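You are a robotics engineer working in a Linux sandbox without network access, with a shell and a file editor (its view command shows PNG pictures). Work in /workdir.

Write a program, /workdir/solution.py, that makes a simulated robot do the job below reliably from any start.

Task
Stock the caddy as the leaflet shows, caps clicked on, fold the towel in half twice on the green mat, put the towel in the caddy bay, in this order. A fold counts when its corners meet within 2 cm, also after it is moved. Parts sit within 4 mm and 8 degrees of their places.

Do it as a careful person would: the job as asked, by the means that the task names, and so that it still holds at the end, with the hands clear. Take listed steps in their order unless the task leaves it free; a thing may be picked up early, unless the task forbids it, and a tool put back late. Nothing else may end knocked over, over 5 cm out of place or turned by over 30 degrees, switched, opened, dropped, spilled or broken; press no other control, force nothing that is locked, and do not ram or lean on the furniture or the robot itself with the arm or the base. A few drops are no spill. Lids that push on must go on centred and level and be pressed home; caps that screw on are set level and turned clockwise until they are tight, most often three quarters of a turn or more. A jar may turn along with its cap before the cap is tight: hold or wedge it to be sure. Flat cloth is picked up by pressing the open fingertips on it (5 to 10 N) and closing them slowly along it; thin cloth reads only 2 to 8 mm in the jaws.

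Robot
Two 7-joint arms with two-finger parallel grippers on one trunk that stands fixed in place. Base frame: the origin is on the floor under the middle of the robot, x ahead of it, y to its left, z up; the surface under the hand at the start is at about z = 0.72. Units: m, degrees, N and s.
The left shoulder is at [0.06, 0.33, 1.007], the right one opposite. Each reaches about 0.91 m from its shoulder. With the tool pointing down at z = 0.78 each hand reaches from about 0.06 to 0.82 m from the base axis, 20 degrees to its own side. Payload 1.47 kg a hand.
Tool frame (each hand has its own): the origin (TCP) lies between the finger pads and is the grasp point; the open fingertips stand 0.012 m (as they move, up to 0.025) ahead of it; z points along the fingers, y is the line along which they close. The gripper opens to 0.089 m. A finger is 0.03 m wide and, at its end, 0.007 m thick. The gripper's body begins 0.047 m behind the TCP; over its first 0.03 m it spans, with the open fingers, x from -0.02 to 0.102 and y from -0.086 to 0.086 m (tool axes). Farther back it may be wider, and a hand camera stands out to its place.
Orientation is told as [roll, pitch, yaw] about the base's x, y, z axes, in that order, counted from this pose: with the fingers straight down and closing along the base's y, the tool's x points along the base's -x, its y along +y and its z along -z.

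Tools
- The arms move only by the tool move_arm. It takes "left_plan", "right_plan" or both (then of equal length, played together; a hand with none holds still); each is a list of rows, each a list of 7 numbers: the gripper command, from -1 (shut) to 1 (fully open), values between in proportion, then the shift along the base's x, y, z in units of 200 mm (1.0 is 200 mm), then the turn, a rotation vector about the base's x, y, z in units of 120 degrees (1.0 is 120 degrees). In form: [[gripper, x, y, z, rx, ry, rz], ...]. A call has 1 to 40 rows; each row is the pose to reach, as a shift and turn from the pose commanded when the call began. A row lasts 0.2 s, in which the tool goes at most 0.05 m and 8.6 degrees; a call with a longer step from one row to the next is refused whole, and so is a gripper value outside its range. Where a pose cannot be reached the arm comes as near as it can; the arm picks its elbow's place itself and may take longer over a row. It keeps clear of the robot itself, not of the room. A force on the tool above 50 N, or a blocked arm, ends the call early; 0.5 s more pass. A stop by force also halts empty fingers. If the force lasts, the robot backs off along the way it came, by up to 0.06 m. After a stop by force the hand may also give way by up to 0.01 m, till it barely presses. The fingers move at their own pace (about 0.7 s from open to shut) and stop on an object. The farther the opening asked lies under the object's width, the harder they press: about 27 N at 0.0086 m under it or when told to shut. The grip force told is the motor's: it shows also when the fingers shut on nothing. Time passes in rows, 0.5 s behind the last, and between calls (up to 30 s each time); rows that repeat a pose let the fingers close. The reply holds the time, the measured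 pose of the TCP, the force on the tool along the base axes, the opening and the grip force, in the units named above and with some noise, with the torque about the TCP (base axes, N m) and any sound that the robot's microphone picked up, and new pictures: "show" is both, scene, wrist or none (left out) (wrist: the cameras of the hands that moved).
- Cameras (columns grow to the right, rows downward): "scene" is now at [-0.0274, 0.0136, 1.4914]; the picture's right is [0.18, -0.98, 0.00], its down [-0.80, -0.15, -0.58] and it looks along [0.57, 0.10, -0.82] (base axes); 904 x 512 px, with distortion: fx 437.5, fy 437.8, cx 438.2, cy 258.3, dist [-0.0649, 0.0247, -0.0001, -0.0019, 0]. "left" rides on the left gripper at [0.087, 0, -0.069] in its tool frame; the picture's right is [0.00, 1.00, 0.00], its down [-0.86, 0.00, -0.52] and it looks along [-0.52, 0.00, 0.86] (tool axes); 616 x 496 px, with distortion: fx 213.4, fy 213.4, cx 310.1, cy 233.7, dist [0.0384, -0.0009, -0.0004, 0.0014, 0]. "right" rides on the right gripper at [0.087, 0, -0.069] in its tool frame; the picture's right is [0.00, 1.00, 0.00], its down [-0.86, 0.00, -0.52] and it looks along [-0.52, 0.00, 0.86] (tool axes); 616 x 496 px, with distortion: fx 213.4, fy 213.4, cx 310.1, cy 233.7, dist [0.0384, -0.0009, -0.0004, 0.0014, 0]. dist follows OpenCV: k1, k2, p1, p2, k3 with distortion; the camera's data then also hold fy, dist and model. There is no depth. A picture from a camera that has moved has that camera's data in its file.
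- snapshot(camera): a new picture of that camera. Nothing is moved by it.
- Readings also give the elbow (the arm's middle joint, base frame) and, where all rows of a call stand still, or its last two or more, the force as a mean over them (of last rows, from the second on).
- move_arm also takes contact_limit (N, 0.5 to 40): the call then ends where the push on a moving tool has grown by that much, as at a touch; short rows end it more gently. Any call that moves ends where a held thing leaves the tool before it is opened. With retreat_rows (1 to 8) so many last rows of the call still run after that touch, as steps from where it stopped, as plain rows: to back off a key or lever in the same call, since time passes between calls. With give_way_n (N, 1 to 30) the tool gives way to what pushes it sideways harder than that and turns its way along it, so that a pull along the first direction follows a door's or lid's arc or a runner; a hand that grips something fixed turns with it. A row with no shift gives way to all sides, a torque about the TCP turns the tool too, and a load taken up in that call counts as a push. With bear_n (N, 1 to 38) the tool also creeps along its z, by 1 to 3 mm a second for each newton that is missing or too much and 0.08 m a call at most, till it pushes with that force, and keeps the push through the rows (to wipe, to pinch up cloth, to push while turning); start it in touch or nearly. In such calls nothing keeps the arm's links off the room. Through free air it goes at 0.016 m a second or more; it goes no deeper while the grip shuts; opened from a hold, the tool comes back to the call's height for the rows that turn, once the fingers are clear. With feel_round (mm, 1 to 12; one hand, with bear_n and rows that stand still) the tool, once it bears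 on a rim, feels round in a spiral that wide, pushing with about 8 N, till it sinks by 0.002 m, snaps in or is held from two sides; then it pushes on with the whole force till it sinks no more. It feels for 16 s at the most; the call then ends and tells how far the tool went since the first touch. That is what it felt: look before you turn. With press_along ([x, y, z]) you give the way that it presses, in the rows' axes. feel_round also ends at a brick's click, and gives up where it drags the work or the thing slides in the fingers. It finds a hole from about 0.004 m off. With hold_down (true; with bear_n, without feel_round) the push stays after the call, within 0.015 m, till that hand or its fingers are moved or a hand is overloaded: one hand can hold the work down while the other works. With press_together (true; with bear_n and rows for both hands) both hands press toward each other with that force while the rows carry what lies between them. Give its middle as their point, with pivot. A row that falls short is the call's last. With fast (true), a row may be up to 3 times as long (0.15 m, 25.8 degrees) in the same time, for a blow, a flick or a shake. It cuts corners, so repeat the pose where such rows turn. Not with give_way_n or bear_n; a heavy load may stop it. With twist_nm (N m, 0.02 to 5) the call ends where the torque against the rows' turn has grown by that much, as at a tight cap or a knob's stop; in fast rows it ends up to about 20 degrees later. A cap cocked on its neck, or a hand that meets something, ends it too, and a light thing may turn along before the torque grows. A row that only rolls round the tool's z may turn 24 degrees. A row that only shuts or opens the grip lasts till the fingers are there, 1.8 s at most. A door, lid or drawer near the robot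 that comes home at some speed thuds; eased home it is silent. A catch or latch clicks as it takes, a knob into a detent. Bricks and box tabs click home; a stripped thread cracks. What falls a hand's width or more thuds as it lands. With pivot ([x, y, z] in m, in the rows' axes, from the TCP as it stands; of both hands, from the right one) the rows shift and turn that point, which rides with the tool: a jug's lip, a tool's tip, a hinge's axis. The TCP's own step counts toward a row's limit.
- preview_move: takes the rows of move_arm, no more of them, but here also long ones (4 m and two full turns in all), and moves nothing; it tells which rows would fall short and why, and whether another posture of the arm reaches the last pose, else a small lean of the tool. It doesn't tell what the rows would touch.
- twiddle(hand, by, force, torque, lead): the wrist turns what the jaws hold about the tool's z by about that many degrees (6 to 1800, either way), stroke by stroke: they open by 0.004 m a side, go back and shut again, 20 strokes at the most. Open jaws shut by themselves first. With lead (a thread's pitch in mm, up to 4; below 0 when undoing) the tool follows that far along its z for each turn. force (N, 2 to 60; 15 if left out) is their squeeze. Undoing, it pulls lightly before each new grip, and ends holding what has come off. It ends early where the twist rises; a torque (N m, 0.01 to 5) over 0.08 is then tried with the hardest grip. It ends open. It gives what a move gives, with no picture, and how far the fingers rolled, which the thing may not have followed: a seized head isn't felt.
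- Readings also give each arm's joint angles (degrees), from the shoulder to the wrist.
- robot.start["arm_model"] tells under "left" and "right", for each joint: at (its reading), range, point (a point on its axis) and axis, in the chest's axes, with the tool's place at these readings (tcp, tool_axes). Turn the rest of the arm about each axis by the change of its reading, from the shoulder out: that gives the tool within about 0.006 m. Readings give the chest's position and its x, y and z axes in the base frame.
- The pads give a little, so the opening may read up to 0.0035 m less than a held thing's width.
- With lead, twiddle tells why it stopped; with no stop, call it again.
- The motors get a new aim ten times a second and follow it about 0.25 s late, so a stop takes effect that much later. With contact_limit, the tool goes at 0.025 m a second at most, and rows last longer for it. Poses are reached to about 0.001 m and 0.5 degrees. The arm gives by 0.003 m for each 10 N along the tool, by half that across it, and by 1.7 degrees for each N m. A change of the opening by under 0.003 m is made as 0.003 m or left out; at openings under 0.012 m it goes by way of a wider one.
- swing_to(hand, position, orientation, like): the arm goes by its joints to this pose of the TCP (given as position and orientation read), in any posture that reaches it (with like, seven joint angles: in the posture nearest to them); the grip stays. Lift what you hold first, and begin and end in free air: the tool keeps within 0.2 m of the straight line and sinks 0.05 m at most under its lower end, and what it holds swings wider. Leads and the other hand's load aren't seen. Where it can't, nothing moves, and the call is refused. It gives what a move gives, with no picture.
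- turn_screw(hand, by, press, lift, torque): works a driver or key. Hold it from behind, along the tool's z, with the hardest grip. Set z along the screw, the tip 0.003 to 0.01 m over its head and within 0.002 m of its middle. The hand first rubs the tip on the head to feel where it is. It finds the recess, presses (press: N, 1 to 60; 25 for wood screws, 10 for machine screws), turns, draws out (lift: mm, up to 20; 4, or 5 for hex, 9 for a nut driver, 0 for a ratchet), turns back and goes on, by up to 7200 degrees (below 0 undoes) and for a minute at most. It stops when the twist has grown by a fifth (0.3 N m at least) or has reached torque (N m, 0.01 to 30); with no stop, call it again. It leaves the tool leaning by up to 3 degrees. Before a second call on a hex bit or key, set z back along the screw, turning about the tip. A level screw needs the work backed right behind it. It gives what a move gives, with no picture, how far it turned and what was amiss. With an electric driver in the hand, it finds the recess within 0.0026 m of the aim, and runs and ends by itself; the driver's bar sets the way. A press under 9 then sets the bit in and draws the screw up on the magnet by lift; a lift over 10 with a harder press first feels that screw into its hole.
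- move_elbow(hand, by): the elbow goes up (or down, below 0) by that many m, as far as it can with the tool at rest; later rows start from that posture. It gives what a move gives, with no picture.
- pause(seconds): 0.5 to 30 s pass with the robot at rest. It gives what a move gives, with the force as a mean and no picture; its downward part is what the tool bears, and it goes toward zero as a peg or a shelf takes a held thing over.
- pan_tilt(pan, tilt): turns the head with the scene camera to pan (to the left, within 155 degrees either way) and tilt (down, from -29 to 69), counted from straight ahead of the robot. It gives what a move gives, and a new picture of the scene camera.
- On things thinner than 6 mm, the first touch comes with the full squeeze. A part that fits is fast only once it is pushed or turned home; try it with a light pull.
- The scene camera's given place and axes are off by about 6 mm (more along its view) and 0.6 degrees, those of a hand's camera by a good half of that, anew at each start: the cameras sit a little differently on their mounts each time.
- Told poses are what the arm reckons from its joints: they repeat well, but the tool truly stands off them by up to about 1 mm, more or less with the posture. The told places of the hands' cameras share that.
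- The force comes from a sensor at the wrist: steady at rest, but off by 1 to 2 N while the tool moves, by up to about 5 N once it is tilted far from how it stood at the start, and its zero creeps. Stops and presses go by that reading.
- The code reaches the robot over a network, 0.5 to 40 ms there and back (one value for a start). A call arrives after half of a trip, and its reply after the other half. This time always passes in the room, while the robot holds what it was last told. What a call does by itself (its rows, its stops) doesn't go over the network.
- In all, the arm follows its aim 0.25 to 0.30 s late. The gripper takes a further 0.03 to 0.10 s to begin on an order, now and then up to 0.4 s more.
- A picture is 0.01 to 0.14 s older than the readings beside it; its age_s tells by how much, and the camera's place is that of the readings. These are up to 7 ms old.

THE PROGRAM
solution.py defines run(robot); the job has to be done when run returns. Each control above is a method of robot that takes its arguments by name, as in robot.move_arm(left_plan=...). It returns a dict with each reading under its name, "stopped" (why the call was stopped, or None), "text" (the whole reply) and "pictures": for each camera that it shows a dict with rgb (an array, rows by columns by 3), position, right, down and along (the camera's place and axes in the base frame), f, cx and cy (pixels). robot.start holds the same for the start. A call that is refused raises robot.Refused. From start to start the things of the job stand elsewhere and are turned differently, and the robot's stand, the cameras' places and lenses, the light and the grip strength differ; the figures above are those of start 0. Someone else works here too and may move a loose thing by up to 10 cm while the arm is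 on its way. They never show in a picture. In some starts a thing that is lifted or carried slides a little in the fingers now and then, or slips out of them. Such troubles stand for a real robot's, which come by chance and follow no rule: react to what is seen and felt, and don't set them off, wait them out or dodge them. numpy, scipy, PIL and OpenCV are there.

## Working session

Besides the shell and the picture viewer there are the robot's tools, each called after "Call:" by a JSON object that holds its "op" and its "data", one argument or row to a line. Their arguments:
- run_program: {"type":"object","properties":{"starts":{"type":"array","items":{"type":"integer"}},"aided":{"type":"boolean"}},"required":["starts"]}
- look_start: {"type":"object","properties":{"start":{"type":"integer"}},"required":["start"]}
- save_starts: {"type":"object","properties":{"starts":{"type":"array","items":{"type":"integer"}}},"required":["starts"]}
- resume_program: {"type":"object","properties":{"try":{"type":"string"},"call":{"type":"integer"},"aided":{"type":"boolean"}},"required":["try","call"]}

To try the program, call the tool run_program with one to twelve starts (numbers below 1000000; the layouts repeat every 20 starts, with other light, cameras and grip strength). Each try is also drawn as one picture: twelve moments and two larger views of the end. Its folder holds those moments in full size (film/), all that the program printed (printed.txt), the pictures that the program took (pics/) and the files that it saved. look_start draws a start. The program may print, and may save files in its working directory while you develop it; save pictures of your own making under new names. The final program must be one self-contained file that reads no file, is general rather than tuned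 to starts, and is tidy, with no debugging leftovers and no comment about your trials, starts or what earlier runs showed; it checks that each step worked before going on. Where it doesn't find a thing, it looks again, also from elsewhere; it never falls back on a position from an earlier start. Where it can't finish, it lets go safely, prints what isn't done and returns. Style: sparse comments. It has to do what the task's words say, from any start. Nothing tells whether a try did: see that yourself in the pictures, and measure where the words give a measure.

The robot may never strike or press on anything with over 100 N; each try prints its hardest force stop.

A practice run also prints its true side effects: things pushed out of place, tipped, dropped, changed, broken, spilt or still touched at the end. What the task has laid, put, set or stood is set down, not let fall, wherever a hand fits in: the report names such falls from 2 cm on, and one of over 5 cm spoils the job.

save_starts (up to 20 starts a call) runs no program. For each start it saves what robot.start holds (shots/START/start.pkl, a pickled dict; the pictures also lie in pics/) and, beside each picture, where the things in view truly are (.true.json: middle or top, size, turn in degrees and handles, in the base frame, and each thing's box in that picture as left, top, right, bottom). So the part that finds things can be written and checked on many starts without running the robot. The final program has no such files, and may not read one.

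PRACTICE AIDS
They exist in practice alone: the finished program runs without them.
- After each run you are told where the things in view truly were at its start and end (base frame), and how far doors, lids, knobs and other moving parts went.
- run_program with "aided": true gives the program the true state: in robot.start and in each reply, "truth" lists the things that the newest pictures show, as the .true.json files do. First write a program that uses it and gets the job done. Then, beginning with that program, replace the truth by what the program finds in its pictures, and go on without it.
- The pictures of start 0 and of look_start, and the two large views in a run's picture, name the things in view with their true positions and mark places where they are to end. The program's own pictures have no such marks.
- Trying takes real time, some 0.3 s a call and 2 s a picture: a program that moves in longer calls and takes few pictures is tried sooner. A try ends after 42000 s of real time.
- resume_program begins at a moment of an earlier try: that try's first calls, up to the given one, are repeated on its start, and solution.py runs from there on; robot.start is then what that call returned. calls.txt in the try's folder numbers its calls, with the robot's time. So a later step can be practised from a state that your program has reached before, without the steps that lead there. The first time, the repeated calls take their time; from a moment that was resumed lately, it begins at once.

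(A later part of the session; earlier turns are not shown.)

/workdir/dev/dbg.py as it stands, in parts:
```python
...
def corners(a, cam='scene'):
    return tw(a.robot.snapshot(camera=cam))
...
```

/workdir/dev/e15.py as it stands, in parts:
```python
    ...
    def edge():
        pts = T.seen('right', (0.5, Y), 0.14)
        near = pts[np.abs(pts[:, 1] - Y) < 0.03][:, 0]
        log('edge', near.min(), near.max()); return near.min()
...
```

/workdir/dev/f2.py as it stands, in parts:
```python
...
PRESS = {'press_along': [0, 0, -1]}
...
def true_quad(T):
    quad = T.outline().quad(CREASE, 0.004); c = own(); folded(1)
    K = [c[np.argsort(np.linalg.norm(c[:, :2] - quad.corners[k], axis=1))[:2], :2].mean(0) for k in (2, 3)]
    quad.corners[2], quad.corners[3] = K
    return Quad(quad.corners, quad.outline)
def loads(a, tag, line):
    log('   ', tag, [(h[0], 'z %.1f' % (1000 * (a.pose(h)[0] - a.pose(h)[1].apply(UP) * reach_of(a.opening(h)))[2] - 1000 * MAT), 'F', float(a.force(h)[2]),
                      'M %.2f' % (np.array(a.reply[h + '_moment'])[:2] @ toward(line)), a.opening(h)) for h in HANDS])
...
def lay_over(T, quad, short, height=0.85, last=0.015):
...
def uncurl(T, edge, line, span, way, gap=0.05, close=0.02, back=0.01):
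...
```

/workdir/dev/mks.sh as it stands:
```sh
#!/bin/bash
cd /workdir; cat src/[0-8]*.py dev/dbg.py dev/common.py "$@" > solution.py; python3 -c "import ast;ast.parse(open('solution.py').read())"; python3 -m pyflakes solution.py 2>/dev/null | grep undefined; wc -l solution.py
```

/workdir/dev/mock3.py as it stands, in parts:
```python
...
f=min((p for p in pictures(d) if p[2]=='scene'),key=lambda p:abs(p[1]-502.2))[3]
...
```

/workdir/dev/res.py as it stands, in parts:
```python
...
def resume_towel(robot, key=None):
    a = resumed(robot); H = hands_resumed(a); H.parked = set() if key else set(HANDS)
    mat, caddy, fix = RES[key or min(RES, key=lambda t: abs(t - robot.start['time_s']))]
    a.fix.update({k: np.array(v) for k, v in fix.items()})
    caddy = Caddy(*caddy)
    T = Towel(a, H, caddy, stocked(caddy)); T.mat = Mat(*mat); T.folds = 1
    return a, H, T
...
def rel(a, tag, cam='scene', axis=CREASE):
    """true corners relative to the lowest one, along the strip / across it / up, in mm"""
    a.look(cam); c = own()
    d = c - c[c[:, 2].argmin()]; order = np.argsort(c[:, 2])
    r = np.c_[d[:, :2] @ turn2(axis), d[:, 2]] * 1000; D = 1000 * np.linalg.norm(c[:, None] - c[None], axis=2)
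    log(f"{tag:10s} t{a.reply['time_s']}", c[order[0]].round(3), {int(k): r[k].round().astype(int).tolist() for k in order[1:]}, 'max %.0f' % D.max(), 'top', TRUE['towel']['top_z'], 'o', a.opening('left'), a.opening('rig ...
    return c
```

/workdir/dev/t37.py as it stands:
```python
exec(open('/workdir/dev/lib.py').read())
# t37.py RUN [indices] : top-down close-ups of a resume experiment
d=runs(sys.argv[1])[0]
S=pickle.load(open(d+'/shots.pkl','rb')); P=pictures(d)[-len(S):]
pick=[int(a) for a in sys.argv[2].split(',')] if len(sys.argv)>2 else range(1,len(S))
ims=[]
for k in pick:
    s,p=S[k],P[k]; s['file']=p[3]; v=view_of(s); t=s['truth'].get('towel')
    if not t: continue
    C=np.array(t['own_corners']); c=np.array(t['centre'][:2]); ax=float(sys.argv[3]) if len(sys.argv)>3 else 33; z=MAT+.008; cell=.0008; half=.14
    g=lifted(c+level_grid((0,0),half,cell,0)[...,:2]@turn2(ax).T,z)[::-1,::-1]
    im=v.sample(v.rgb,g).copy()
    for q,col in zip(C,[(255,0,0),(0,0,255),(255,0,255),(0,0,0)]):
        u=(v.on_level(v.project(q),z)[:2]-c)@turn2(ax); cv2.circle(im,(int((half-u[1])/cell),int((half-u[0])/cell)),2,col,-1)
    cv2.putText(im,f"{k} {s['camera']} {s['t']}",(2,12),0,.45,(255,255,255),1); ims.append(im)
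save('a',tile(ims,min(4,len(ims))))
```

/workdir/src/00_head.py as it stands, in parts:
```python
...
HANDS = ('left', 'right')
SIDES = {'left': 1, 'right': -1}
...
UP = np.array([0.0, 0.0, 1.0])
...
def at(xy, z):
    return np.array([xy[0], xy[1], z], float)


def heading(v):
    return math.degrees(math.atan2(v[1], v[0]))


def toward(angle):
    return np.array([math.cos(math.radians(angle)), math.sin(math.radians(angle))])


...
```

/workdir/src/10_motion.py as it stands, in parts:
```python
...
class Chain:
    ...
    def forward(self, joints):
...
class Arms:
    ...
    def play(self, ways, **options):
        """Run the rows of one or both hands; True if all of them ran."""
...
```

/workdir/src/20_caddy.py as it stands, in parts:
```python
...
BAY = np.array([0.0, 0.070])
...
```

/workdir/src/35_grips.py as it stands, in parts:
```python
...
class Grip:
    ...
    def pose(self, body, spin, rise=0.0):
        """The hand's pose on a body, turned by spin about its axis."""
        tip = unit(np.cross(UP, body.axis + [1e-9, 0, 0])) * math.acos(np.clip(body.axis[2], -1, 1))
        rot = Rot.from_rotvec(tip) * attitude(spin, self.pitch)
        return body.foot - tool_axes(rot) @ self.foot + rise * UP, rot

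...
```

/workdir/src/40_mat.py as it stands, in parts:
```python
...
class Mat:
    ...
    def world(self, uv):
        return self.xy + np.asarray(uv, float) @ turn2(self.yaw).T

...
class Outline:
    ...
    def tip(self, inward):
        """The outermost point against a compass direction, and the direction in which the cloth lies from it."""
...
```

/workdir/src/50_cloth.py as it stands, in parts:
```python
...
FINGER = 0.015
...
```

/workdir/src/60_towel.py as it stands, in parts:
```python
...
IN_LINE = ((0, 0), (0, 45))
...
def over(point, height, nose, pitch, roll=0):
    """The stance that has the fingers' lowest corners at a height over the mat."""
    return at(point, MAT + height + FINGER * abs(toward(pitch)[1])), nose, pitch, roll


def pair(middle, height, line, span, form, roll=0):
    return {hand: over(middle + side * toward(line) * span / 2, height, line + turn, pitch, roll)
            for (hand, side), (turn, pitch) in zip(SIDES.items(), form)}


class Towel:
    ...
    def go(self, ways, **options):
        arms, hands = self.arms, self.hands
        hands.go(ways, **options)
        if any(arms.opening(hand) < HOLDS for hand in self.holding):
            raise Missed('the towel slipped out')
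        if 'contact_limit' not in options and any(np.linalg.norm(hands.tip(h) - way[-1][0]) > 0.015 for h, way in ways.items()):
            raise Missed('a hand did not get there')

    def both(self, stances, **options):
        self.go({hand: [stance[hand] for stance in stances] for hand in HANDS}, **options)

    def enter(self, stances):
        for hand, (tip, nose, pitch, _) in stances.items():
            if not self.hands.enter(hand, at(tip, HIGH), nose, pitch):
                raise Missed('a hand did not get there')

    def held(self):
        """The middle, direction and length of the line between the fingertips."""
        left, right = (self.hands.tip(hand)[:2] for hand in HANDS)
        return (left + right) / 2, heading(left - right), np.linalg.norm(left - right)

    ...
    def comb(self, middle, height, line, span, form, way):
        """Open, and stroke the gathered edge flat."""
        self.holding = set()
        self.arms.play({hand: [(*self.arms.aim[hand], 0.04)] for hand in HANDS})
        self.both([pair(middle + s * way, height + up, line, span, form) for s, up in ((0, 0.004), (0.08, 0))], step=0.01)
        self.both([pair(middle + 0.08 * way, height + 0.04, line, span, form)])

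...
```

```bash
cd /workdir && cat src/40_mat.py dev/dbg.py dev/common.py dev/mock3.py dev/last.sh
```

```text
# ---------------------------------------------------------------- the mat and the towel in pictures

class Mat:
    def __init__(self, x, y, yaw, depth, width):
        self.xy, self.yaw, self.half = np.array([x, y], float), float(yaw), np.array([depth, width]) / 2

    def world(self, uv):
        return self.xy + np.asarray(uv, float) @ turn2(self.yaw).T

    def local(self, xy):
        return (np.asarray(xy, float) - self.xy) @ turn2(self.yaw)


def channels(view):
    return cv2.split(cv2.GaussianBlur(view.rgb.astype(np.float32), (0, 0), 0.7) + 1)


def green_map(view):
    r, g, b = channels(view)
    return ramp(g / r, 1.15, 1.3) * ramp(g / b, 0.9, 1.0) * ramp(g, 15, 25)


def yellow_map(view):
    r, g, b = channels(view)
    return ramp(b / np.minimum(r, g), 0.62, 0.42) * ramp(g / r, 1.3, 1.15) * ramp(g / r, 0.55, 0.62) * ramp(g, 20, 30)


def largest_patch(mask):
    labels, count = ndimage.label(mask)
    return labels == 1 + np.bincount(labels.ravel(), minlength=2)[1:].argmax() if count else mask


def spot_mat(view):
    """The mat's rough place in a picture of the table, or None."""
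    grid = level_grid((0.6, 0.2), (0.4, 0.6), 0.004, MAT)
    green = largest_patch(ndimage.binary_opening(view.sample(green_map(view), grid) > 0.5, iterations=3))
    if green.sum() * 0.004 ** 2 < 0.05:
        return None
    centre, size, angle = cv2.minAreaRect(grid[green][:, :2].astype(np.float32))
    quarter = round(angle / 90)
    return Mat(*centre, angle - 90 * quarter, *(size[::-1] if quarter % 2 else size))


def mat_rims(view, mat, reach):
    """Pixels on the mat's edges, each with its edge's outward normal in the mat's axes."""
    grey, green = log_grey(view), green_map(view)
    offsets = np.linspace(-reach, reach, 25)
    pixels, normals = [], []
    for normal in np.array([(1, 0), (0, 1), (-1, 0), (0, -1)]):
        line = (normal + np.linspace(-0.95, 0.95, 40)[:, None] * normal[::-1]) * mat.half
        inner, outer = (view.sample(grey, lifted(mat.world(line[:, None] + (offsets + d)[:, None] * normal), MAT), 9)
                        for d in (-0.001, 0.001))
        offset, strength = peak_offsets(np.exp(outer) - np.exp(inner), offsets)
        rim = line + offset[:, None] * normal
        keep = (strength > 12) & (outer.max(1) < 8) & (view.sample(green, lifted(mat.world(rim - 0.006 * normal), MAT)) > 0.5)
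        rim = view.project(lifted(mat.world(rim), MAT))
        keep &= in_sight(view, rim)
        pixels.append(rim[keep])
        normals.append(np.tile(normal, (keep.sum(), 1)))
    return np.vstack(pixels), np.vstack(normals)


def fit_mat(views, mat):
    """Refine the mat and the mounting errors of the cameras in views {camera: [view, ...]} together."""
    prior = np.concatenate([[*mat.xy, mat.yaw, *(2 * mat.half)], *(seen[0].fix for seen in views.values())])
    spread = np.array([0.03, 0.03, 5, 0.03, 0.03] + [0.005, 0.005, 0.005, 0.009, 0.009, 0.009] * len(views))

    def unpack(values):
        return Mat(*values[:5]), [view.with_fix(fix) for fix, seen in zip(values[5:].reshape(-1, 6), views.values())
                                  for view in seen]

    def misfit(values, rims):
        mat, fixed = unpack(values)
        errors = [(mat.local(view.on_level(pixels, MAT)[:, :2]) * normals).sum(1) - np.abs(normals) @ mat.half
                  for view, (pixels, normals) in zip(fixed, rims) if len(pixels)]
        return np.concatenate([*errors, (values - prior) / spread * 0.001])

    state = prior
    for reach in (0.03, 0.012, 0.005, 0.003):
        mat, fixed = unpack(state)
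        rims = [mat_rims(view, mat, reach) for view in fixed]
        state = optimize.least_squares(misfit, state, args=(rims,), loss='cauchy', f_scale=reach / 4, x_scale=spread,
                                       max_nfev=15).x
    return Mat(*state[:5]), dict(zip(views, state[5:].reshape(-1, 6)))


def towel_in(view, centre, half, cell, z=MAT + 0.002):
    grid = level_grid(centre, half, cell, z)
    mask = (view.sample(yellow_map(view), grid) > 0.5) & in_sight(view, view.project(grid))
    return Outline(grid[largest_patch(ndimage.binary_opening(mask))][:, :2], cell, view.pos - z * UP)


class Outline:
    """The points of a level that the towel covers, as seen from eye (with its height over that level)."""

    def __init__(self, points, cell, eye):
        if len(points) * cell ** 2 < 2e-4:
            raise Missed('the towel is not where it was')
        self.points, self.cell, self.eye = points, cell, eye
        self.area = len(points) * cell ** 2

    def near(self, point, radius):
        return self.points[np.linalg.norm(self.points - point, axis=1) < radius]

    def angle(self, tip):
        """The angle that the cloth fills round a point."""
        return 360 * len(self.near(tip, 0.04)) * self.cell ** 2 / (math.pi * 0.04 ** 2)

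    def tip(self, inward):
        """The outermost point against a compass direction, and the direction in which the cloth lies from it."""
        points = self.points
        for _ in range(2):
            depth = points @ toward(inward)
            tip = points[depth < depth.min() + 0.004].mean(0)
            tip += toward(inward) * (depth.min() - tip @ toward(inward))
            points = self.near(tip, 0.045)
            inward += np.clip(wrap(heading(points.mean(0) - tip) - inward), -20, 20) if len(points) else 0
        return tip, inward

    def quad(self, axis, thick):
        """The figure of four straight edges that fits a towel so thick, lying roughly along a compass direction."""
        axis += (cv2.minAreaRect(self.points.astype(np.float32))[2] - axis + 45) % 90 - 45
        lines = []
        for normal in (axis + turn for turn in (0, 90, 180, 270)):
            out, along = (self.points @ turn2(normal)).T
            bins = np.linspace(*(along.min() + np.ptp(along) * np.array([0.12, 0.88])), 13)
            rim = [out[(along >= a) & (along < b)].max(initial=out.min()) for a, b in zip(bins, bins[1:])]
            slope, offset = stats.siegelslopes(rim, (bins[1:] + bins[:-1]) / 2)
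            offset -= thick * max(0, offset + slope * bins[6] - self.eye[:2] @ toward(normal)) / self.eye[2]
            lines.append((*(toward(normal) - np.clip(slope, -0.5, 0.5) * toward(normal + 90)),
                          offset + (slope - np.clip(slope, -0.5, 0.5)) * bins[6]))
        return Quad(np.array([np.linalg.solve(both[:, :2], both[:, 2]) for both in np.stack([lines, np.roll(lines, -1, 0)], 1)]), self)


class Quad:
    """Corners in the order front left, back left, back right, front right; the front is along the axis."""

    def __init__(self, corners, outline):
        self.corners, self.outline = corners, outline
        self.sides = np.linalg.norm(corners - np.roll(corners, -1, 0), axis=1)
        self.front, self.back = corners[[0, 3]], corners[[1, 2]]
        self.axis = heading(self.front.mean(0) - self.back.mean(0))

    def fits(self, lengths, widths, most_skew=0.035, most_gap=0.025):
        """Whether it is a rectangle with its sides in these ranges, filled to its corners."""
        skew = np.ptp(np.linalg.norm(self.corners[:2] - self.corners[2:], axis=1))
        gaps = [np.linalg.norm(self.outline.points - corner, axis=1).min() for corner in self.corners]
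        filled = self.outline.area / max(cv2.contourArea(self.corners.astype(np.float32)), 1e-6)
        log('   quad', self.corners.round(3).tolist(), 'sides', self.sides.round(3), 'skew %.3f' % skew, 'gaps', np.round(gaps, 3), 'filled %.3f' % filled)
        return (all(low < side < high for side, (low, high) in zip(self.sides, (lengths, widths) * 2))
                and skew < most_skew and max(gaps) < most_gap and abs(filled - 1.02) < 0.08)


def seam(view, centre, direction):
    """How plainly an edge that lies on more cloth runs in about a compass direction near a point."""
    grey, yellow, best = np.log(view.rgb[..., :2].astype(np.float32).mean(2) + 6), yellow_map(view), 0.0
    for angle in direction + np.arange(-18, 19, 2):
        grid = lifted(centre + level_grid((0, 0), 0.11, 0.0015, 0)[..., :2] @ turn2(angle).T, MAT + 0.003)
        inside = ndimage.minimum_filter(view.sample(yellow, grid) > 0.5, (41, 11), mode='constant')
        shade = ndimage.uniform_filter1d(view.sample(grey, grid), 41, axis=0)
        best = max(best, (np.minimum(np.roll(shade, 2, 1), np.roll(shade, -2, 1)) - shade)[inside].max(initial=0))
    return best

# ---- dev only
import pickle, time
def note(a, h, tag=''):
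    r = a.reply
    keep = [l[:170] for l in r['text'].split('\n') if not l.startswith(('left_', 'right_', 'chest', 'head', 'time', 'left joints', 'right joints', 'stopped in row'))]
    log(tag, "t", r['time_s'], f"{r[h + '_position']} {r[h + '_orientation']} F{r[h + '_force']} o{r[h + '_opening']} g{r[h + '_grip_force']} q{[round(v) for v in r[h + '_joint angles']]}", 'STOP' if r['stopped'] else '', keep or '')
def truth(r):
    return {t['name']: t for t in r.get('truth', [])}
def tw(r):
    t = truth(r).get('towel')
    if t:
        c = np.array(t['own_corners'])
        log("   towel", t['own_corners'], 'open', t['lies_open'], 'top', t['top_z'], 'sides', np.round(np.linalg.norm(c - np.roll(c, 1, 0), axis=1), 3))
        return c
def brief(a, h, tag):
    r = a.reply
    log(f"{tag} {h[0]} t{r['time_s']} z{r[h+'_position'][2]} F{r[h+'_force']} o{r[h+'_opening']} g{r[h+'_grip_force']}", [l[:110] for l in r['text'].split('\n') if not l.startswith(('left_', 'right_', 'chest', 'head', 'time', 'left joints', 'right joints', 'stops so'))] or '')
def park(a, h):
    a.swing(h, np.array([0.3, a.chain[h].side * 0.55, 1.05]), attitude(180))
def corners(a, cam='scene'):
    return tw(a.robot.snapshot(camera=cam))
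MODEL = {'left': {'at': [31.41, -6.32, -2.9, 120.87, -0.37, 65.41, -151.31], 'range': [[-175.0, 175.0], [-116.0, 118.0], [-175.0, 175.0], [-3.0, 181.0], [-175.0, 175.0], [-95.0, 178.0], [-175.0, 175.0]], 'point': [[0.06, 0.33, 0.0], [0.06, 0.33, 0.0], [0.0325, 0.3468, 0.2912], [0.0783, 0.3219, 0.297], [0.3801, 0.1574, 0.2251], [0.3801, 0.1574, 0.2251], [0.4469, 0.1209, 0.1281]], 'axis': [[0.0, 0.0, -1.0], [0.5212, 0.8534, 0.0], [0.0939, -0.0573, -0.9939], [0.4777, 0.8785, -0.0056], [-0.7979, 0.4365, 0.4157], [0.48, 0.8773, 0.0002], [-0.0005, 0.0, 1.0]], 'slides': [False, False, False, False, False, False, False], 'tcp': [0.4469, 0.1209, -0.0217], 'tool_axes': [[-1.0, 0.0, -0.0005], [0.0, 1.0, 0.0], [0.0005, 0.0, -1.0]]}, 'right': {'at': [80.16, -31.32, -48.12, 124.14, -23.24, 78.9, -138.75], 'range': [[-175.0, 175.0], [-116.0, 118.0], [-175.0, 175.0], [-3.0, 181.0], [-175.0, 175.0], [-95.0, 178.0], [-175.0, 175.0]], 'point': [[0.06, -0.33, 0.0], [0.06, -0.33, 0.0], [0.034, -0.4801, 0.2503], [0.0776, -0.4573, 0.2685], [0.3607, -0.2496, 0.2726], [0.3607, -0.2496, 0.2726], [0.4179, -0.1995, 0.1756]], 'axis': [[0.0, 0.0, 1.0], [-0.9853, 0.171, 0.0], [-0.0889, -0.5122, 0.8543], [-0.5489, 0.7408, 0.3871], [0.7378, 0.6471, -0.1922], [-0.6594, 0.7518, -0.0002], [0.0003, 0.0, -1.0]], 'slides': [False, False, False, False, False, False, False], 'tcp': [0.4179, -0.1995, 0.0258], 'tool_axes': [[-1.0, -0.0001, -0.0003], [-0.0001, 1.0, 0.0], [0.0003, 0.0, -1.0]]}}
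LOG = []
def log(*args):
    with open('log.txt', 'a') as f: print(*args, file=f)
def resumed(robot):
    robot.start.setdefault('arm_model', MODEL)
    a = Arms(robot)
    for h in HANDS:
        a.gap[h] = 0 if a.opening(h) < 0.012 else a.opening(h)
    return a
def hands_resumed(a):
    H = Hands(a)
    for h in HANDS:
        r = a.aim[h][1]; nose = wrap(split(r)[1] + 180)
        f = lambda v: (r.inv() * lean(v[2], v[0] + 90) * attitude(v[0] + 180, v[1])).as_rotvec()
        H.bearing[h] = tuple(optimize.least_squares(f, [nose, 0, 0]).x.round(1))
    return H

_play = Arms.play
def _logged(self, ways, **options):
    ok = _play(self, ways, **options)
    if not ok and 'as much as was asked' not in self.reply['text'] or 'thud' in self.reply['text']: log('   !!', self.reply['time_s'], [l[:200] for l in self.reply['text'].split('\n') if not l.startswith(('left_', 'right_', 'chest', 'head', 'time', 'left joints', 'right joints', 'stops so'))], [[round(v) for v in self.reply[h + '_joint angles']] for h in ways])
    return ok
Arms.play = _logged
_swing = Arms.swing
def _swung(self, hand, pos, rot):
    ok = _swing(self, hand, pos, rot)
    if not ok: log('   !! swing failed', hand, np.round(pos, 3), rot.as_euler('xyz', degrees=True).round())
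    return ok
Arms.swing = _swung

NAMES={'air duster can':'can','wipes pot':'pot','blue spray bottle':'blue bottle','green spray bottle':'green bottle','swab tube':'swab tube','keyboard brush':'brush','label remover bottle':'remover','blue spray cap':'blue cap','green spray cap':'green cap','red spray cap':'red cap','teal pot lid':'lid'}
TRUE = {}
SHOTS = []
def _look(self, camera):
    r = dict(self.robot.snapshot(camera=camera), time_s=self.reply.get('time_s', 0))
    for n, t in truth(r).items():
        n = NAMES.get(n, n); old = TRUE.get(n)
        if old and 'centre' in t and n != 'towel' and np.linalg.norm(np.subtract(t['centre'], old['centre'])) > 0.004 and n != TRUE.get('held'):
            log('  ## MOVED', n, old['centre'], '->', t['centre'], 'tilt', t.get('tilt'), 'yaw', old['yaw'], t['yaw'], 'between', old['t'], r['time_s'])
        TRUE[n] = dict(t, t=r['time_s'])
    TRUE['now'] = r['time_s']
    p = r['pictures'][camera]
    SHOTS.append(dict(camera=camera, t=r['time_s'], fix=self.fix[camera].copy(), truth=truth(r), gap=self.opening(camera) if camera in HANDS else None,
                      pose={h: (self.pose(h)[0], self.pose(h)[1].as_matrix()) for h in HANDS}))
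    pickle.dump(SHOTS, open('shots.pkl', 'wb'))
    return View(p, self.fix[camera], self.opening(camera) if camera in HANDS else None)
Arms.look = _look
def off(body):
    t = TRUE.get(body.name)
    if not t: return 'no truth'
    e = (body.point(body.shape.height / 2) - t['centre']) * 1000
    return f"[{e[0]:.1f} {e[1]:.1f} {e[2]:.1f} tilt {t['tilt']}{'' if t['t'] == TRUE['now'] else ' OLD'}]"

_pick = Stocker.pick
def _picked(self, body, *args):
    TRUE['held'] = None
    _pick(self, body, *args)
    TRUE['held'] = body.name
Stocker.pick = _picked

def spread_of(a, tag, cam='scene'):
    t = truth(a.robot.snapshot(camera=cam)).get('towel')
    if not t: return log(tag, 'no towel')
    c = np.array(t['own_corners']); d = c[:, None] - c[None]
    log(tag, 'mean', c.mean(0).round(3), 'rel', ((c - c.mean(0)) * 1000).round().astype(int).tolist(), 'max xy %.0f 3d %.0f' % (1000 * np.linalg.norm(d[..., :2], axis=2).max(), 1000 * np.linalg.norm(d, axis=2).max()), 'open', t['lies_open'], 'top', t['top_z'], 'o', a.opening('left'), a.opening('right'))
    return c
def start2(robot):
    a = resumed(robot); T = Towel(a); H = T.hands = hands_resumed(a)
    T.mat = Mat(0.5603, 0.2494, 0, 0.46, 0.40)
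    a.fix.update(scene=np.array([0.0047, -0.0034, 0.0051, -0.0057, -0.0015, -0.0062]), left=np.array([0.0003, -0.0017, -0.0097, -0.0023, 0.006, 0.0031]), right=np.array([-0.0016, -0.0012, 0.0016, 0.0023, -0.0071, 0.0023]))
    return a, T, H

def own():
    t = TRUE.get('towel')
    return np.array(t['own_corners']) if t else None
def nearest(p):
    c = own()
    if c is None: return ''
    d = np.linalg.norm(c[:, :2] - p, axis=1); return f'true corner {d.argmin()} at {1000 * d.min():.0f} z {c[d.argmin(), 2]}'
def folded(folds):
    c = own()
    if c is None: return
    d = 1000 * np.linalg.norm(c[:, None] - c[None], axis=2)
    log('   true', c.round(3).tolist(), 'open', TRUE['towel']['lies_open'], 'top', TRUE['towel']['top_z'], 'DIST', np.sort(d[np.triu_indices(4, 1)]).round().astype(int).tolist())
def stocked(caddy):
    s = Stocker.__new__(Stocker); s.caddy, s.bodies = caddy, {}
    for n in ORDER: s.bodies[n] = s.seat(n)
    return list(s.bodies.values())

import traceback, os
_advance = Towel.advance
STATES = []
def _adv(self):
    STATES.append(dict(t=self.arms.reply['time_s'], mat=[*self.mat.xy, self.mat.yaw, *(2 * self.mat.half)], caddy=[*self.caddy.xy, self.caddy.yaw],
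                       fix={k: v.tolist() for k, v in self.arms.fix.items()}, folds=self.folds))
    pickle.dump(STATES, open('states.pkl', 'wb'))
    return _advance(self)
Towel.advance = _adv
def coin(n=2): return os.urandom(1)[0] % n
def towel_only(robot):
    a = Arms(robot); H = Hands(a)
    H.park('left')
    S = Stocker(a, H)
    S.survey()
    T = truth(robot.start); bodies = []
    for n, t in T.items():
        if n in NAMES: bodies.append(Body(NAMES[n], at(t['centre'], TABLE)))
    log('STOCKED', a.reply['time_s'])
    a.move('right', at(a.aim['right'][0], 1.0), gap=FULL)
    H.park('right')
    try:
        Towel(a, H, S.caddy, bodies).stow()
    except Failed as e:
        log('FAILED', e)
    except Exception:
        log(traceback.format_exc()); print('CRASH in towel')
    a.look('scene'); log('END', a.reply['time_s']); folded(2)
# crash test of a resume experiment with the kinematic robot and a stored picture
import sys,os,pickle,json,glob,re,numpy as np,cv2
src=open('/workdir/dev/harness.py').read()
os.makedirs('/workdir/tmp/mock',exist_ok=True); os.chdir('/workdir/tmp/mock'); open('log.txt','w')
exec(open('/workdir/solution.py').read())
S=pickle.load(open('/workdir/shots/2/start.pkl','rb'))
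exec(src[src.index('class Robot'):src.index('def rect')])
d='/workdir/runs/035_start202'
sh=[s for s in pickle.load(open(d+'/shots.pkl','rb')) if s['camera']=='scene' and abs(s['t']-502.1)<.2][0]
def load(path):
    p=json.load(open(path[:-4]+'.json')); p['rgb']=cv2.imread(path)[...,::-1].copy(); return p
lib=open('/workdir/dev/lib.py').read(); exec(lib[lib.index('def pictures'):])
f=min((p for p in pictures(d) if p[2]=='scene'),key=lambda p:abs(p[1]-502.2))[3]
class R(Robot):
    def snapshot(s,camera): return {'pictures':{camera:load(f)},'truth':list(sh['truth'].values())}
    def pause(s,seconds): return s.r
S['time_s']=502.1
r=R(); A=Arms(r); H=Hands(A)
for h in HANDS: H.park(h)
r.r['time_s']=502.1; r.start=r.r
run(r); print(open('log.txt').read()[-int(sys.argv[1]) if len(sys.argv)>1 else -1500:]); print('time',r.r['time_s']-502.1)
#!/bin/bash
cd /workdir; d=$(ls runs | tail -1); date +%T; echo $d; cut -c1-200 runs/$d/log.txt | tr -d "'"; cd dev; python3 t37.py ${d%%_*} "$@"
```

```bash
cd /workdir && cat dev/t_bay2.py src/35_grips.py; cat runs/040_start202/log.txt; cat runs/038_start202/log.txt
```

```text
exec(open('/workdir/dev/t_bay.py').read().split("def ev(")[0])
SET={k:setup(k) for k in range(20)}
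def pair3(middle,height,line,span,form):
    return {h:over(middle+s*toward(line)*span/2,height,line+f[0],f[1],f[2]) for (h,s),f in zip(SIDES.items(),form)}
def skel(h,pos,rot):
    j=A.chain[h].posture(pos,rot,0,bent=10)
    if j is None: return None,999
    p=A.chain[h].forward(np.radians(j))[2]; pts=[p[0],p[3],p[4],p[6],pos+rot.apply(UP)*0.15]
    return np.vstack([np.linspace(a,b,10) for a,b in zip(pts,pts[1:])]),abs(j[6])
def ev(form,k,shift,span=0.102,arms=False):
    caddy,bodies=SET[k]
    across=(caddy.yaw+90)%180; way=toward(across-90)
    out=[1,1,1,1,0,0]
    for s,hh,gap in ((0.03,0.015,0.03),(0.03,0.07,0.03),(-0.03,0.075,0),(-0.075,0.125,0),(-0.1,0.165,0)):
        st=pair3(caddy.world(BAY)+s*way+shift*toward(across),hh,across,span,form); cl={}; sk={}
        for h in HANDS:
            pos,rot=H.pose(h,*st[h]); full=cl[h]=pos+np.vstack(hand_points(gap))@tool_axes(rot).T
            out[1]=min(out[1],*(body_distance(full,b).min() for b in bodies))
            uv=caddy.local(full[:,:2]); outside=np.linalg.norm(np.maximum(np.abs(uv)-CADDY_HALF,0),axis=-1); inside=(BAY_HALF-np.abs(uv-BAY)).min(-1)
            out[2]=min(out[2],np.where(full[:,2]<CADDY_TOP,inside,np.hypot(outside+np.maximum(inside,0),full[:,2]-CADDY_TOP)).min())
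            if arms:
                sk[h],j7=skel(h,pos,rot); out[4]=max(out[4],j7/1000); out[5]=max(out[5],math.degrees(np.linalg.norm(split(rot)[0]))/1000)
                if sk[h] is not None: out[1]=min(out[1],*(body_distance(sk[h][:31],b).min()-0.06 for b in bodies))
        out[0]=min(out[0],cKDTree(cl['left']).query(cl['right'])[0].min())
        if arms and all(v is not None for v in sk.values()): out[3]=min(out[3],cKDTree(sk['left']).query(sk['right'])[0].min())
    return np.array(out)*1000
if __name__=='__main__':
  for ks in ((0,6,14),(9,)):
   for tl in (0,-180):
    for tr in (0,-180):
     def F(x): return ((tl,x[0],x[1]),(tr,x[2],x[3]))
     def f(x):
        e=np.min([ev(F(x),k,x[4]/1000) for k in ks],0)[:3]
        return -(np.minimum(e-[8,0,-8],[16,22,14]).min()+0.1*np.minimum(e,[25,20,10]).sum())+0.05*np.abs(x[:4]).sum()
     r=optimize.differential_evolution(f,[(-55,55),(-30,30),(-55,55),(-30,30),(-18,18)],maxiter=22,popsize=7,seed=1,polish=False)
     print(ks,tl,tr,r.x.round(),[ev(F(r.x),k,r.x[4]/1000,arms=True).round().astype(int).tolist() for k in ks])


# ---------------------------------------------------------------- choosing grips

SPINS = np.arange(-345, 15, 15)
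# Heights over a part's foot at which the fingers may end, best first.
GRIPS = {'can': (0.09, 0.102), 'pot': (0.04, 0.052), 'blue bottle': (0.042, 0.056), 'green bottle': (0.042, 0.056),
         'remover': (0.037, 0.042), 'swab tube': (0.042, 0.058), 'brush': (0.038, 0.058), 'lid': (0.003,),
         'red cap': (0.005, 0.013), 'blue cap': (0.005, 0.013), 'green cap': (0.005, 0.013)}


def finger_reach(gap):
    return math.sqrt(0.05 ** 2 - ((gap - 0.02) / 2) ** 2) - 0.0245


def tool_axes(rot):
    return rot.as_matrix() @ TOOL_AT_REST


def hand_points(gap):
    """Points on the surface of a hand, in tool axes: (fingers, everything else)."""
    tip = finger_reach(gap)
    fingers = [(x, side * (gap / 2 + thick), tip - back) for side in (-1, 1) for x in np.linspace(-0.015, 0.015, 5)
               for back, thick in ((0, 0), (0, 0.007), (0.01, 0.013), (0.02, 0.013), (0.032, 0.013), (0.045, 0.013))]
    elbow = [np.interp(gap, (0, 0.026, 0.05, 0.066, 0.089), values) for values in
             ((0.052, 0.063, 0.074, 0.08, 0.088), (-0.04, -0.047, -0.053, -0.06, -0.071))]
    link = [*np.linspace((gap / 2 + 0.013, tip - 0.03), elbow, 7), *np.linspace(elbow, (0.051, -0.1), 4)[1:]]
    rest = [(x, side * y, z) for y, z in link for side in (-1, 1) for x in (-0.007, 0.007)]
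    rest += [(x, y, -0.047) for x in np.linspace(-0.022, 0.022, 5) for y in np.linspace(-0.051, 0.051, 9)]
    rest += [(side * np.interp(-z, (0.047, 0.11), (0.022, 0.036)), y, z) for side in (-1, 1)
             for y in np.linspace(-0.051, 0.051, 7) for z in np.arange(-0.062, -0.16, -0.015)]
    rest += [(*(0.045 * toward(a)), z) for a in range(0, 360, 30) for z in np.arange(-0.17, -0.27, -0.02)]
    rest += [(x, y, z) for x, z in ((0.05, -0.085), (0.065, -0.08), (0.078, -0.074), (0.09, -0.068), (0.1, -0.068),
                                    (0.111, -0.075), (0.111, -0.09), (0.1, -0.105)) for y in (-0.017, 0, 0.017)]
    return np.array(fingers), np.array(rest)


def room_for(points, bodies, caddy):
    """Least distance of each set of points from the bodies, the caddy and the leaflet that stands behind it."""
    uv = caddy.local(points[..., :2])
    outside = np.linalg.norm(np.maximum(np.abs(uv) - CADDY_HALF, 0), axis=-1)
    inside = np.clip((BAY_HALF - np.abs(uv - BAY)).min(-1), 0, np.maximum(points[..., 2] - CADDY_FLOOR, 0) * 5)
    room = np.hypot(outside + inside, np.maximum(points[..., 2] - CADDY_TOP, 0) * 2)
    room = np.minimum(room, np.minimum(caddy.xy[0] + 0.2 - points[..., 0], (points[..., 2] - TABLE) * 5))
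    middle = points.reshape(-1, 3).mean(0)
    for body in bodies:
        if np.linalg.norm(body.foot[:2] - middle[:2]) < 0.33:
            room = np.minimum(room, body_distance(points, body))
    return room.min(-1)


def spins_on(body):
    """The hand's turns about a part's axis that are worth trying; on a lying part the fingers stay about level."""
    if abs(body.axis[2]) > 0.9:
        return SPINS
    return (heading(body.axis) + np.add.outer([0, 180], [0, -10, 10, -19, 19]).ravel()) % 360 - 360


class Grip:
    """How a part is held: at a pitch to the fingers, which end at a height over its foot and reach depth past its axis."""

    def __init__(self, name, pitch, low, depth=0.012):
        c, s = toward(pitch)
        self.name, self.pitch, self.width = name, pitch, 2 * SHAPES[name].radius
        self.axis = np.array([s, 0, -c])
        height = low + 0.015 * abs(s) + depth * abs(c)
        if abs(pitch) > 60:
            height = SHAPES[name].height - height if abs(pitch) > 100 else SHAPES[name].height * 0.45
        self.foot = np.array([0, 0, finger_reach(self.width) - depth]) - height * self.axis

    def body(self, pos, rot):
        return Body(self.name, pos + tool_axes(rot) @ self.foot, tool_axes(rot) @ self.axis)

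    def points(self):
        """Points on the held part, in tool axes."""
        shape, across = SHAPES[self.name], np.array([[0, 1, 0], np.cross(self.axis, [0, 1, 0])])
        return np.array([self.foot + z * self.axis + shape.radius * toward(angle) @ across
                         for z in np.linspace(0, shape.height, 7) for angle in range(0, 360, 30)])

    def pose(self, body, spin, rise=0.0):
        """The hand's pose on a body, turned by spin about its axis."""
        tip = unit(np.cross(UP, body.axis + [1e-9, 0, 0])) * math.acos(np.clip(body.axis[2], -1, 1))
        rot = Rot.from_rotvec(tip) * attitude(spin, self.pitch)
        return body.foot - tool_axes(rot) @ self.foot + rise * UP, rot

    def rooms(self, body, play, bodies, caddy):
        """The hand's clearance at each spin, with the fingers open by play a side."""
        fingers, rest = hand_points(self.width + 2 * play)
        poses = [(pos, tool_axes(rot)) for pos, rot in (self.pose(body, spin) for spin in spins_on(body))]
        rooms = np.zeros(len(poses))
        usable = [k for k, (_, axes) in enumerate(poses) if axes[2, 2] < -0.45]
        if usable and body_distance(rest, Body(self.name, self.foot, self.axis)).min() > 0.004:
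            points = np.array([poses[k][0] + np.vstack([fingers, rest]) @ poses[k][1].T for k in usable])
            rooms[usable] = room_for(points, bodies, caddy)
        return rooms
combed     t534.3 [0.488 0.424 0.723] {2: [-8, -3, 2], 0: [-4, 1, 15], 3: [8, 2, 16]} max 22 top 0.751 o 0.04 0.04
    borne [('l', 'z 4.3', 'F', 6.8, 'M -0.05', 0.0504), ('r', 'z 12.3', 'F', 6.7, 'M -0.01', 0.0504)]
pinched    t541.3 [0.488 0.424 0.723] {2: [-14, -4, 1], 0: [-24, -1, 2], 3: [0, 0, 15]} max 28 top 0.743 o 0.0291 0.0301
pinched    t543.1 [0.488 0.424 0.723] {2: [-9, -5, 1], 0: [-6, -1, 2], 3: [9, 1, 8]} max 20 top 0.743 o 0.0504 0.0499
uncurled   t544.5 [0.488 0.424 0.723] {2: [-9, -4, 2], 0: [-6, 0, 6], 3: [9, 3, 15]} max 23 top 0.743 o 0.0499 0.0496
[[0.339, 0.336], [0.418, 0.211], [0.573, 0.31], [0.486, 0.425]]
    borne [('l', 'z 5.2', 'F', 8.4, 'M -0.10', 0.0691), ('r', 'z 5.7', 'F', 8.1, 'M -0.29', 0.0688)]
    closed [('l', 'z 6.0', 'F', 8.1, 'M -0.27', 0.0152), ('r', 'z 6.3', 'F', 8.7, 'M -0.26', 0.0163)]
hem        t573.2 [0.487 0.424 0.723] {2: [-4, -3, 2], 0: [-7, 0, 7], 3: [7, 3, 16]} max 19 top 0.778 o 0.0109 0.0096
hang       t578.8 [ 0.548 -0.003  0.788] {3: [10, 18, 6], 2: [-8, -9, 20], 0: [5, 11, 23]} max 35 top 0.925 o 0.0099 0.0088
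laid       t583.5 [ 0.573 -0.002  0.726] {2: [-16, 0, 0], 0: [-5, 13, 14], 3: [6, 18, 20]} max 35 top 0.778 o 0.0099 0.0088
released   t586.1 [ 0.572 -0.002  0.726] {2: [-16, 0, 0], 0: [-4, 13, 12], 3: [8, 18, 17]} max 34 top 0.755 o 0.0301 0.0301
   true [[0.653, 0.178, 0.723], [0.487, 0.425, 0.723], [0.49, 0.425, 0.725], [0.653, 0.177, 0.725]] open 0.51 top 0.74 DIST [2, 4, 296, 297, 298, 298]
    borne [('l', 'z 0.9', 'F', 7.0, 'M 0.11', 0.0691), ('r', 'z 10.9', 'F', 7.7, 'M -0.37', 0.0688)]
    closed [('l', 'z 1.4', 'F', 6.3, 'M -0.16', 0.0157), ('r', 'z 11.7', 'F', 6.8, 'M -0.15', 0.0147)]
hem        t524.8 [0.488 0.424 0.723] {2: [-7, -4, 2], 0: [-260, 5, 19], 3: [-258, 5, 26]} max 261 top 0.767 o 0.004 0.0077
placed     t529.0 [0.488 0.424 0.723] {2: [-8, -3, 2], 0: [-68, 6, 14], 3: [-66, 5, 22]} max 70 top 0.761 o 0.004 0.008
combed     t534.3 [0.488 0.424 0.723] {2: [-8, -3, 2], 0: [-4, 1, 15], 3: [8, 2, 16]} max 22 top 0.751 o 0.04 0.04
jogging    t540.2 [0.488 0.423 0.723] {2: [-7, -4, 2], 0: [-10, 2, 20], 3: [-9, 4, 22]} max 24 top 0.752 o 0.0 0.0
jogged     t541.9 [0.488 0.424 0.723] {2: [-8, -3, 2], 0: [-4, 1, 16], 3: [7, 2, 16]} max 22 top 0.75 o 0.0 0.0
```

```bash
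cd /workdir
cat > dev/f3.py <<'EOF'

def hem2(T, edge, side, form, insets, steps, depth=0.056, outside=0.012, force=8, forward=(0, 0), enter=True):
    a, H = T.arms, T.hands
    line = heading(edge[0] - edge[1]); way = side * toward(line + 90); gap = depth + outside
    feet = {h: end - s * toward(line) * (inset + FINGER * toward(pitch)[0]) + depth * way
            for (h, s), end, inset, (_, pitch) in zip(SIDES.items(), edge, insets, form)}
    def stance(h, g, height):
        turn, pitch = form[HANDS.index(h)]; step = steps[HANDS.index(h)]
        return over(feet[h] - g / 2 * way, height, line + turn, pitch, side * math.degrees(math.atan2(step, g + 0.007)))
    if enter: T.enter({h: (stance(h, gap, 0)[0] + at(SIDES[h] * 0.05 * toward(line), 0), *stance(h, gap, 0)[1:]) for h in HANDS})
    T.go({h: [stance(h, gap, 0.04)] for h in HANDS}, gap=gap)
    T.go({h: [stance(h, gap, 0.002)] for h in HANDS}, step=0.02)
    a.play({h: [(*a.aim[h], gap)] * 7 for h in HANDS}, bear_n=force, **PRESS)
    loads(a, 'borne', line)
    rows = {}
    for h in HANDS:
        base = H.pose(h, *stance(h, gap, 0)); gaps = np.linspace(gap, 0.015, 12)
        rows[h] = []
        for g, late in zip([*gaps[1:], gaps[-1]], gaps):
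            pos, rot = H.pose(h, *stance(h, g, 0))
            rows[h].append((a.aim[h][0] + pos - base[0], rot * base[1].inv() * a.aim[h][1], late))
    a.play(rows, bear_n=force, **PRESS)
    loads(a, 'closed', line)
    rel(a, 'gathered', 'right', line + 90)
    a.play({h: [(a.aim[h][0] + at(f * way, 0.005), a.aim[h][1], rest) for f, rest in ((0, 0.015), (0, 0.015), (forward[0], 0))] for h in HANDS})
    H.go({h: [(H.tip(h) + at(forward[1] * way, 0.02),)] for h in HANDS}, step=0.015)
    T.holding = set(HANDS)
KQ = ((0, -15), (0, 45))
BAYF = ((0, -26), (0, 10))
def carry_kq(T, edge, enter=True):
    a = T.arms
    hem2(T, edge, -1, KQ, (0.008, 0.025), (0.004, 0.0055), depth=0.054, outside=0.016, enter=enter)
    middle, line, span = T.held(); into = toward(line - 90)
    rel(a, 'hem', 'right', line + 90)
    centre = (middle - np.mean(edge, 0)) @ toward(line)
    bay = T.caddy.world(BAY); across = (T.caddy.yaw + 90) % 180; way = toward(across + 90)
    bay = bay + centre * toward(across)
    T.both([pair(middle + s * into, height, line, span, KQ) for s, height in ((0.03, 0.075), (0.06, 0.125), (0.07, 0.19))]
           + [pair(bay - 0.06 * way + s * toward(across), height, across, span, BAYF) for s, height in ((0.12, 0.19), (0, 0.16))], step=0.03)
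    rel(a, 'hang', 'scene', across + 90)
    T.both([pair(bay + s * way, height, across, span, BAYF) for s, height in
            ((-0.075, 0.105), (-0.06, 0.088), (-0.02, 0.055), (0.015, 0.022), (0.022, 0.008))], step=0.015)
    rel(a, 'laid', 'right', across + 90)
    T.holding = set()
    a.play({hand: [(*a.aim[hand], 0.045)] for hand in HANDS})
    T.both([pair(bay + s * way, height, across, span, BAYF) for s, height in ((0.026, 0.03), (0.03, 0.08))], step=0.015)
    rel(a, 'released', 'right', across + 90)
    T.both([pair(bay + 0.04 * way, height, across, span, BAYF) for height in (0.06, 0.02)], gap=0, step=0.02)
    a.play({hand: [(*a.aim[hand], 0)] * 10 for hand in HANDS}, bear_n=8, **PRESS)
    T.hands.go({h: [(T.hands.tip(h) + 0.08 * UP,)] for h in HANDS}, step=0.02)
    rel(a, 'patted', 'right', across + 90)
    T.both([pair(bay, 0.26, across, span + 0.04, BAYF)])
EOF
cat > dev/e41.py <<'EOF'

@guarded
def run(robot):
    if robot.start['time_s'] > 520:
        a, H, T = resume_towel(robot, 502.1)
        middle, line, span = T.held(); ax = line + 90
        H.bearing = {h: (line, f[1], 0) for h, f in zip(HANDS, IN_LINE)}
        c = rel(a, 'combed', 'right', ax)
        K = c[1, :2]
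    else:
        a, H, T = resume_towel(robot)
        quad = true_quad(T); ax = heading(quad.corners[3] - quad.corners[2])
        hem2(T, quad.back[::-1], 1, IN_LINE, (0.03, 0.012), (0.0018, 0.004), forward=(0.0045, 0.005))
        rel(a, 'hem', 'right', ax)
        quad.corners[[1, 2]] += 0.0
        end, line, span, way = lay_over(T, quad, 0.058)
        rel(a, 'placed', 'right', ax)
        T.comb(end, 0.015, line, span, IN_LINE, way)
        rel(a, 'combed', 'right', ax)
        uncurl(T, end + 0.058 * way + 0.013 * toward(line), line, span + 0.026, way, back=0.004)
        c = rel(a, 'uncurled', 'right', ax)
        K = c[c[:, 2].argmin(), :2]
    carry_kq(T, np.array([K, K - 0.175 * toward(line)]), enter=False)
EOF
dev/mks.sh dev/res.py dev/f2.py dev/f3.py dev/e41.py && python3 dev/mock3.py 1800 | cut -c1-180
```

```text
2093 solution.py
, 1, 2]} max 298 top 0.74 o 0.003 0.003
combed     t525.3000000000001 [0.653 0.178 0.723] {1: [298, 2, 0], 2: [296, -1, 2], 3: [-1, 1, 2]} max 298 top 0.74 o 0.04 0.04
    borne [('l', 'z 3.8', 'F', 0.0, 'M 0.00', np.float64(0.05)), ('r', 'z 13.9', 'F', 0.0, 'M 0.00', np.float64(0.05))]
pinched    t530.5000000000001 [0.653 0.178 0.723] {1: [298, 3, 0], 2: [296, 0, 2], 3: [-1, 1, 2]} max 298 top 0.74 o 0.030000000000000002 0.030000000000000002
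pinched    t532.2000000000002 [0.653 0.178 0.723] {1: [298, 3, 0], 2: [296, 0, 2], 3: [-1, 1, 2]} max 298 top 0.74 o 0.05 0.05
uncurled   t533.3000000000002 [0.653 0.178 0.723] {1: [298, 2, 0], 2: [296, -1, 2], 3: [-1, 1, 2]} max 298 top 0.74 o 0.05 0.05
    borne [('l', 'z 11.9', 'F', 0.0, 'M 0.00', np.float64(0.07)), ('r', 'z 17.0', 'F', 0.0, 'M 0.00', np.float64(0.07))]
    closed [('l', 'z 5.5', 'F', 0.0, 'M 0.00', np.float64(0.014999999999999996)), ('r', 'z 12.3', 'F', 0.0, 'M 0.00', np.float64(0.014999999999999996))]
gathered   t541.1000000000001 [0.653 0.178 0.723] {1: [298, 3, 0], 2: [296, 0, 2], 3: [-1, 1, 2]} max 298 top 0.74 o 0.014999999999999996 0.014999999999999996
hem        t543.3000000000002 [0.653 0.178 0.723] {1: [298, 3, 0], 2: [296, 0, 2], 3: [-1, 1, 2]} max 298 top 0.74 o 0.003 0.003
hang       t548.0000000000002 [0.653 0.178 0.723] {1: [158, -252, 0], 2: [155, -252, 2], 3: [0, 1, 2]} max 298 top 0.74 o 0.003 0.003
laid       t551.7000000000003 [0.653 0.178 0.723] {1: [158, -252, 0], 2: [155, -252, 2], 3: [0, 1, 2]} max 298 top 0.74 o 0.003 0.003
released   t554.1000000000004 [0.653 0.178 0.723] {1: [158, -252, 0], 2: [155, -252, 2], 3: [0, 1, 2]} max 298 top 0.74 o 0.045 0.045
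patted     t559.2000000000003 [0.653 0.178 0.723] {1: [158, -252, 0], 2: [155, -252, 2], 3: [0, 1, 2]} max 298 top 0.74 o 0.003 0.003

time 58.60000000000025
```

Call:
{"op": "resume_program", "data": {
  "try": "038_start202",
  "call": 289,
  "aided": true
}}

```text
start 202: the program ran to its end; ended at 572 s after 21 calls; force stops 0; side effects: none; picture: runs/041_start202/film.png
truly, at the start (base frame, m): cleaning caddy middle [0.645, -0.17, 0.738], turned -88.0 degrees; air duster can middle [0.42, 0.004, 0.8], turned -12.0 degrees; wipes pot middle [0.436, -0.22, 0.761], turned 5.0 degrees; blue spray bottle middle [0.393, -0.152, 0.772], turned -2.0 degrees; green spray bottle middle [0.479, -0.127, 0.772], turned -2.0 degrees; swab tube middle [0.351, -0.301, 0.759], turned 92.0 degrees; keyboard brush middle [0.384, -0.356, 0.76], turned -135.0 degrees; label remover bottle middle [0.39, -0.065, 0.757], turned 38.0 degrees; blue spray cap middle [0.34, -0.101, 0.733], turned 177.0 degrees; green spray cap middle [0.37, -0.242, 0.733], turned -146.0 degrees; red spray cap middle [0.327, -0.353, 0.733], turned -12.0 degrees; teal pot lid middle [0.472, -0.326, 0.728], turned -70.0 degrees; towel middle [0.505, 0.295, 0.74], its own corners [[0.535, 0.346, 0.723], [0.598, 0.261, 0.76], [0.581, 0.204, 0.723], [0.371, 0.29, 0.723]], 30% lying open; green mat top [0.56, 0.25, 0.722], turned -90.0 degrees; caddy bay top [0.643, -0.1, 0.725], turned -88.0 degrees
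truly, at the end (base frame, m): cleaning caddy middle [0.645, -0.17, 0.738], turned -88.0 degrees; air duster can middle [0.72, -0.236, 0.805], turned -12.0 degrees; wipes pot middle [0.72, -0.306, 0.766], turned 4.0 degrees; blue spray bottle middle [0.647, -0.239, 0.777], turned -1.0 degrees; green spray bottle middle [0.65, -0.309, 0.777], turned -3.0 degrees; swab tube middle [0.576, -0.229, 0.764], turned 107.0 degrees; keyboard brush middle [0.578, -0.276, 0.765], turned -135.0 degrees; label remover bottle middle [0.579, -0.321, 0.762], turned 38.0 degrees; blue spray cap middle [0.647, -0.239, 0.821], turned 178.0 degrees; green spray cap middle [0.65, -0.309, 0.821], turned -149.0 degrees; red spray cap middle [0.72, -0.236, 0.878], turned 63.0 degrees; teal pot lid middle [0.72, -0.306, 0.804], turned -70.0 degrees; towel middle [0.665, -0.117, 0.735], its own corners [[0.587, -0.022, 0.729], [0.588, -0.123, 0.726], [0.599, -0.142, 0.727], [0.579, -0.029, 0.738]], 24% lying open; green mat top [0.56, 0.25, 0.722], turned -90.0 degrees; caddy bay top [0.643, -0.1, 0.725], turned -88.0 degrees; leaflet middle [0.968, -0.036, 0.853], turned -87.0 degrees
```

```bash
cd /workdir && dev/last.sh
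```

```text
18:47:09
041_start202
combed     t534.3 [0.488 0.424 0.723] {2: [-8, -3, 2], 0: [-4, 1, 15], 3: [8, 2, 16]} max 22 top 0.751 o 0.04 0.04
    borne [(l, z 5.9, F, 8.1, M -0.05, 0.0707), (r, z 10.7, F, 7.1, M 0.26, 0.0707)]
    closed [(l, z 6.2, F, 7.2, M -0.00, 0.0184), (r, z 12.3, F, 10.6, M 0.19, 0.0157)]
gathered   t543.6 [0.505 0.389 0.722] {2: [-1, -5, 2], 3: [3, -3, 18], 0: [-5, -3, 45]} max 45 top 0.767 o 0.0184 0.0157
hem        t551.1 [0.489 0.404 0.727] {2: [3, -3, 1], 3: [-22, -7, 36], 0: [-27, -7, 60]} max 66 top 0.787 o 0.0125 0.0064
hang       t557.0 [ 0.619 -0.138  0.733] {2: [-20, 18, 27], 3: [-84, -121, 171], 0: [-85, -123, 189]} max 241 top 0.926 o 0.0045 0.0064
laid       t560.7 [ 0.597 -0.142  0.727] {1: [10, -22, 3], 3: [-23, -124, 23], 0: [-24, -127, 42]} max 136 top 0.785 o 0.0045 0.0064
released   t565.2 [ 0.587 -0.124  0.727] {2: [-10, 19, 0], 0: [-3, -102, 4], 3: [6, -94, 11]} max 122 top 0.769 o 0.0445 0.0456
patted     t570.6 [ 0.588 -0.123  0.726] {2: [-10, 19, 1], 0: [-2, -101, 3], 3: [6, -94, 12]} max 121 top 0.767 o 0.0 0.0
```

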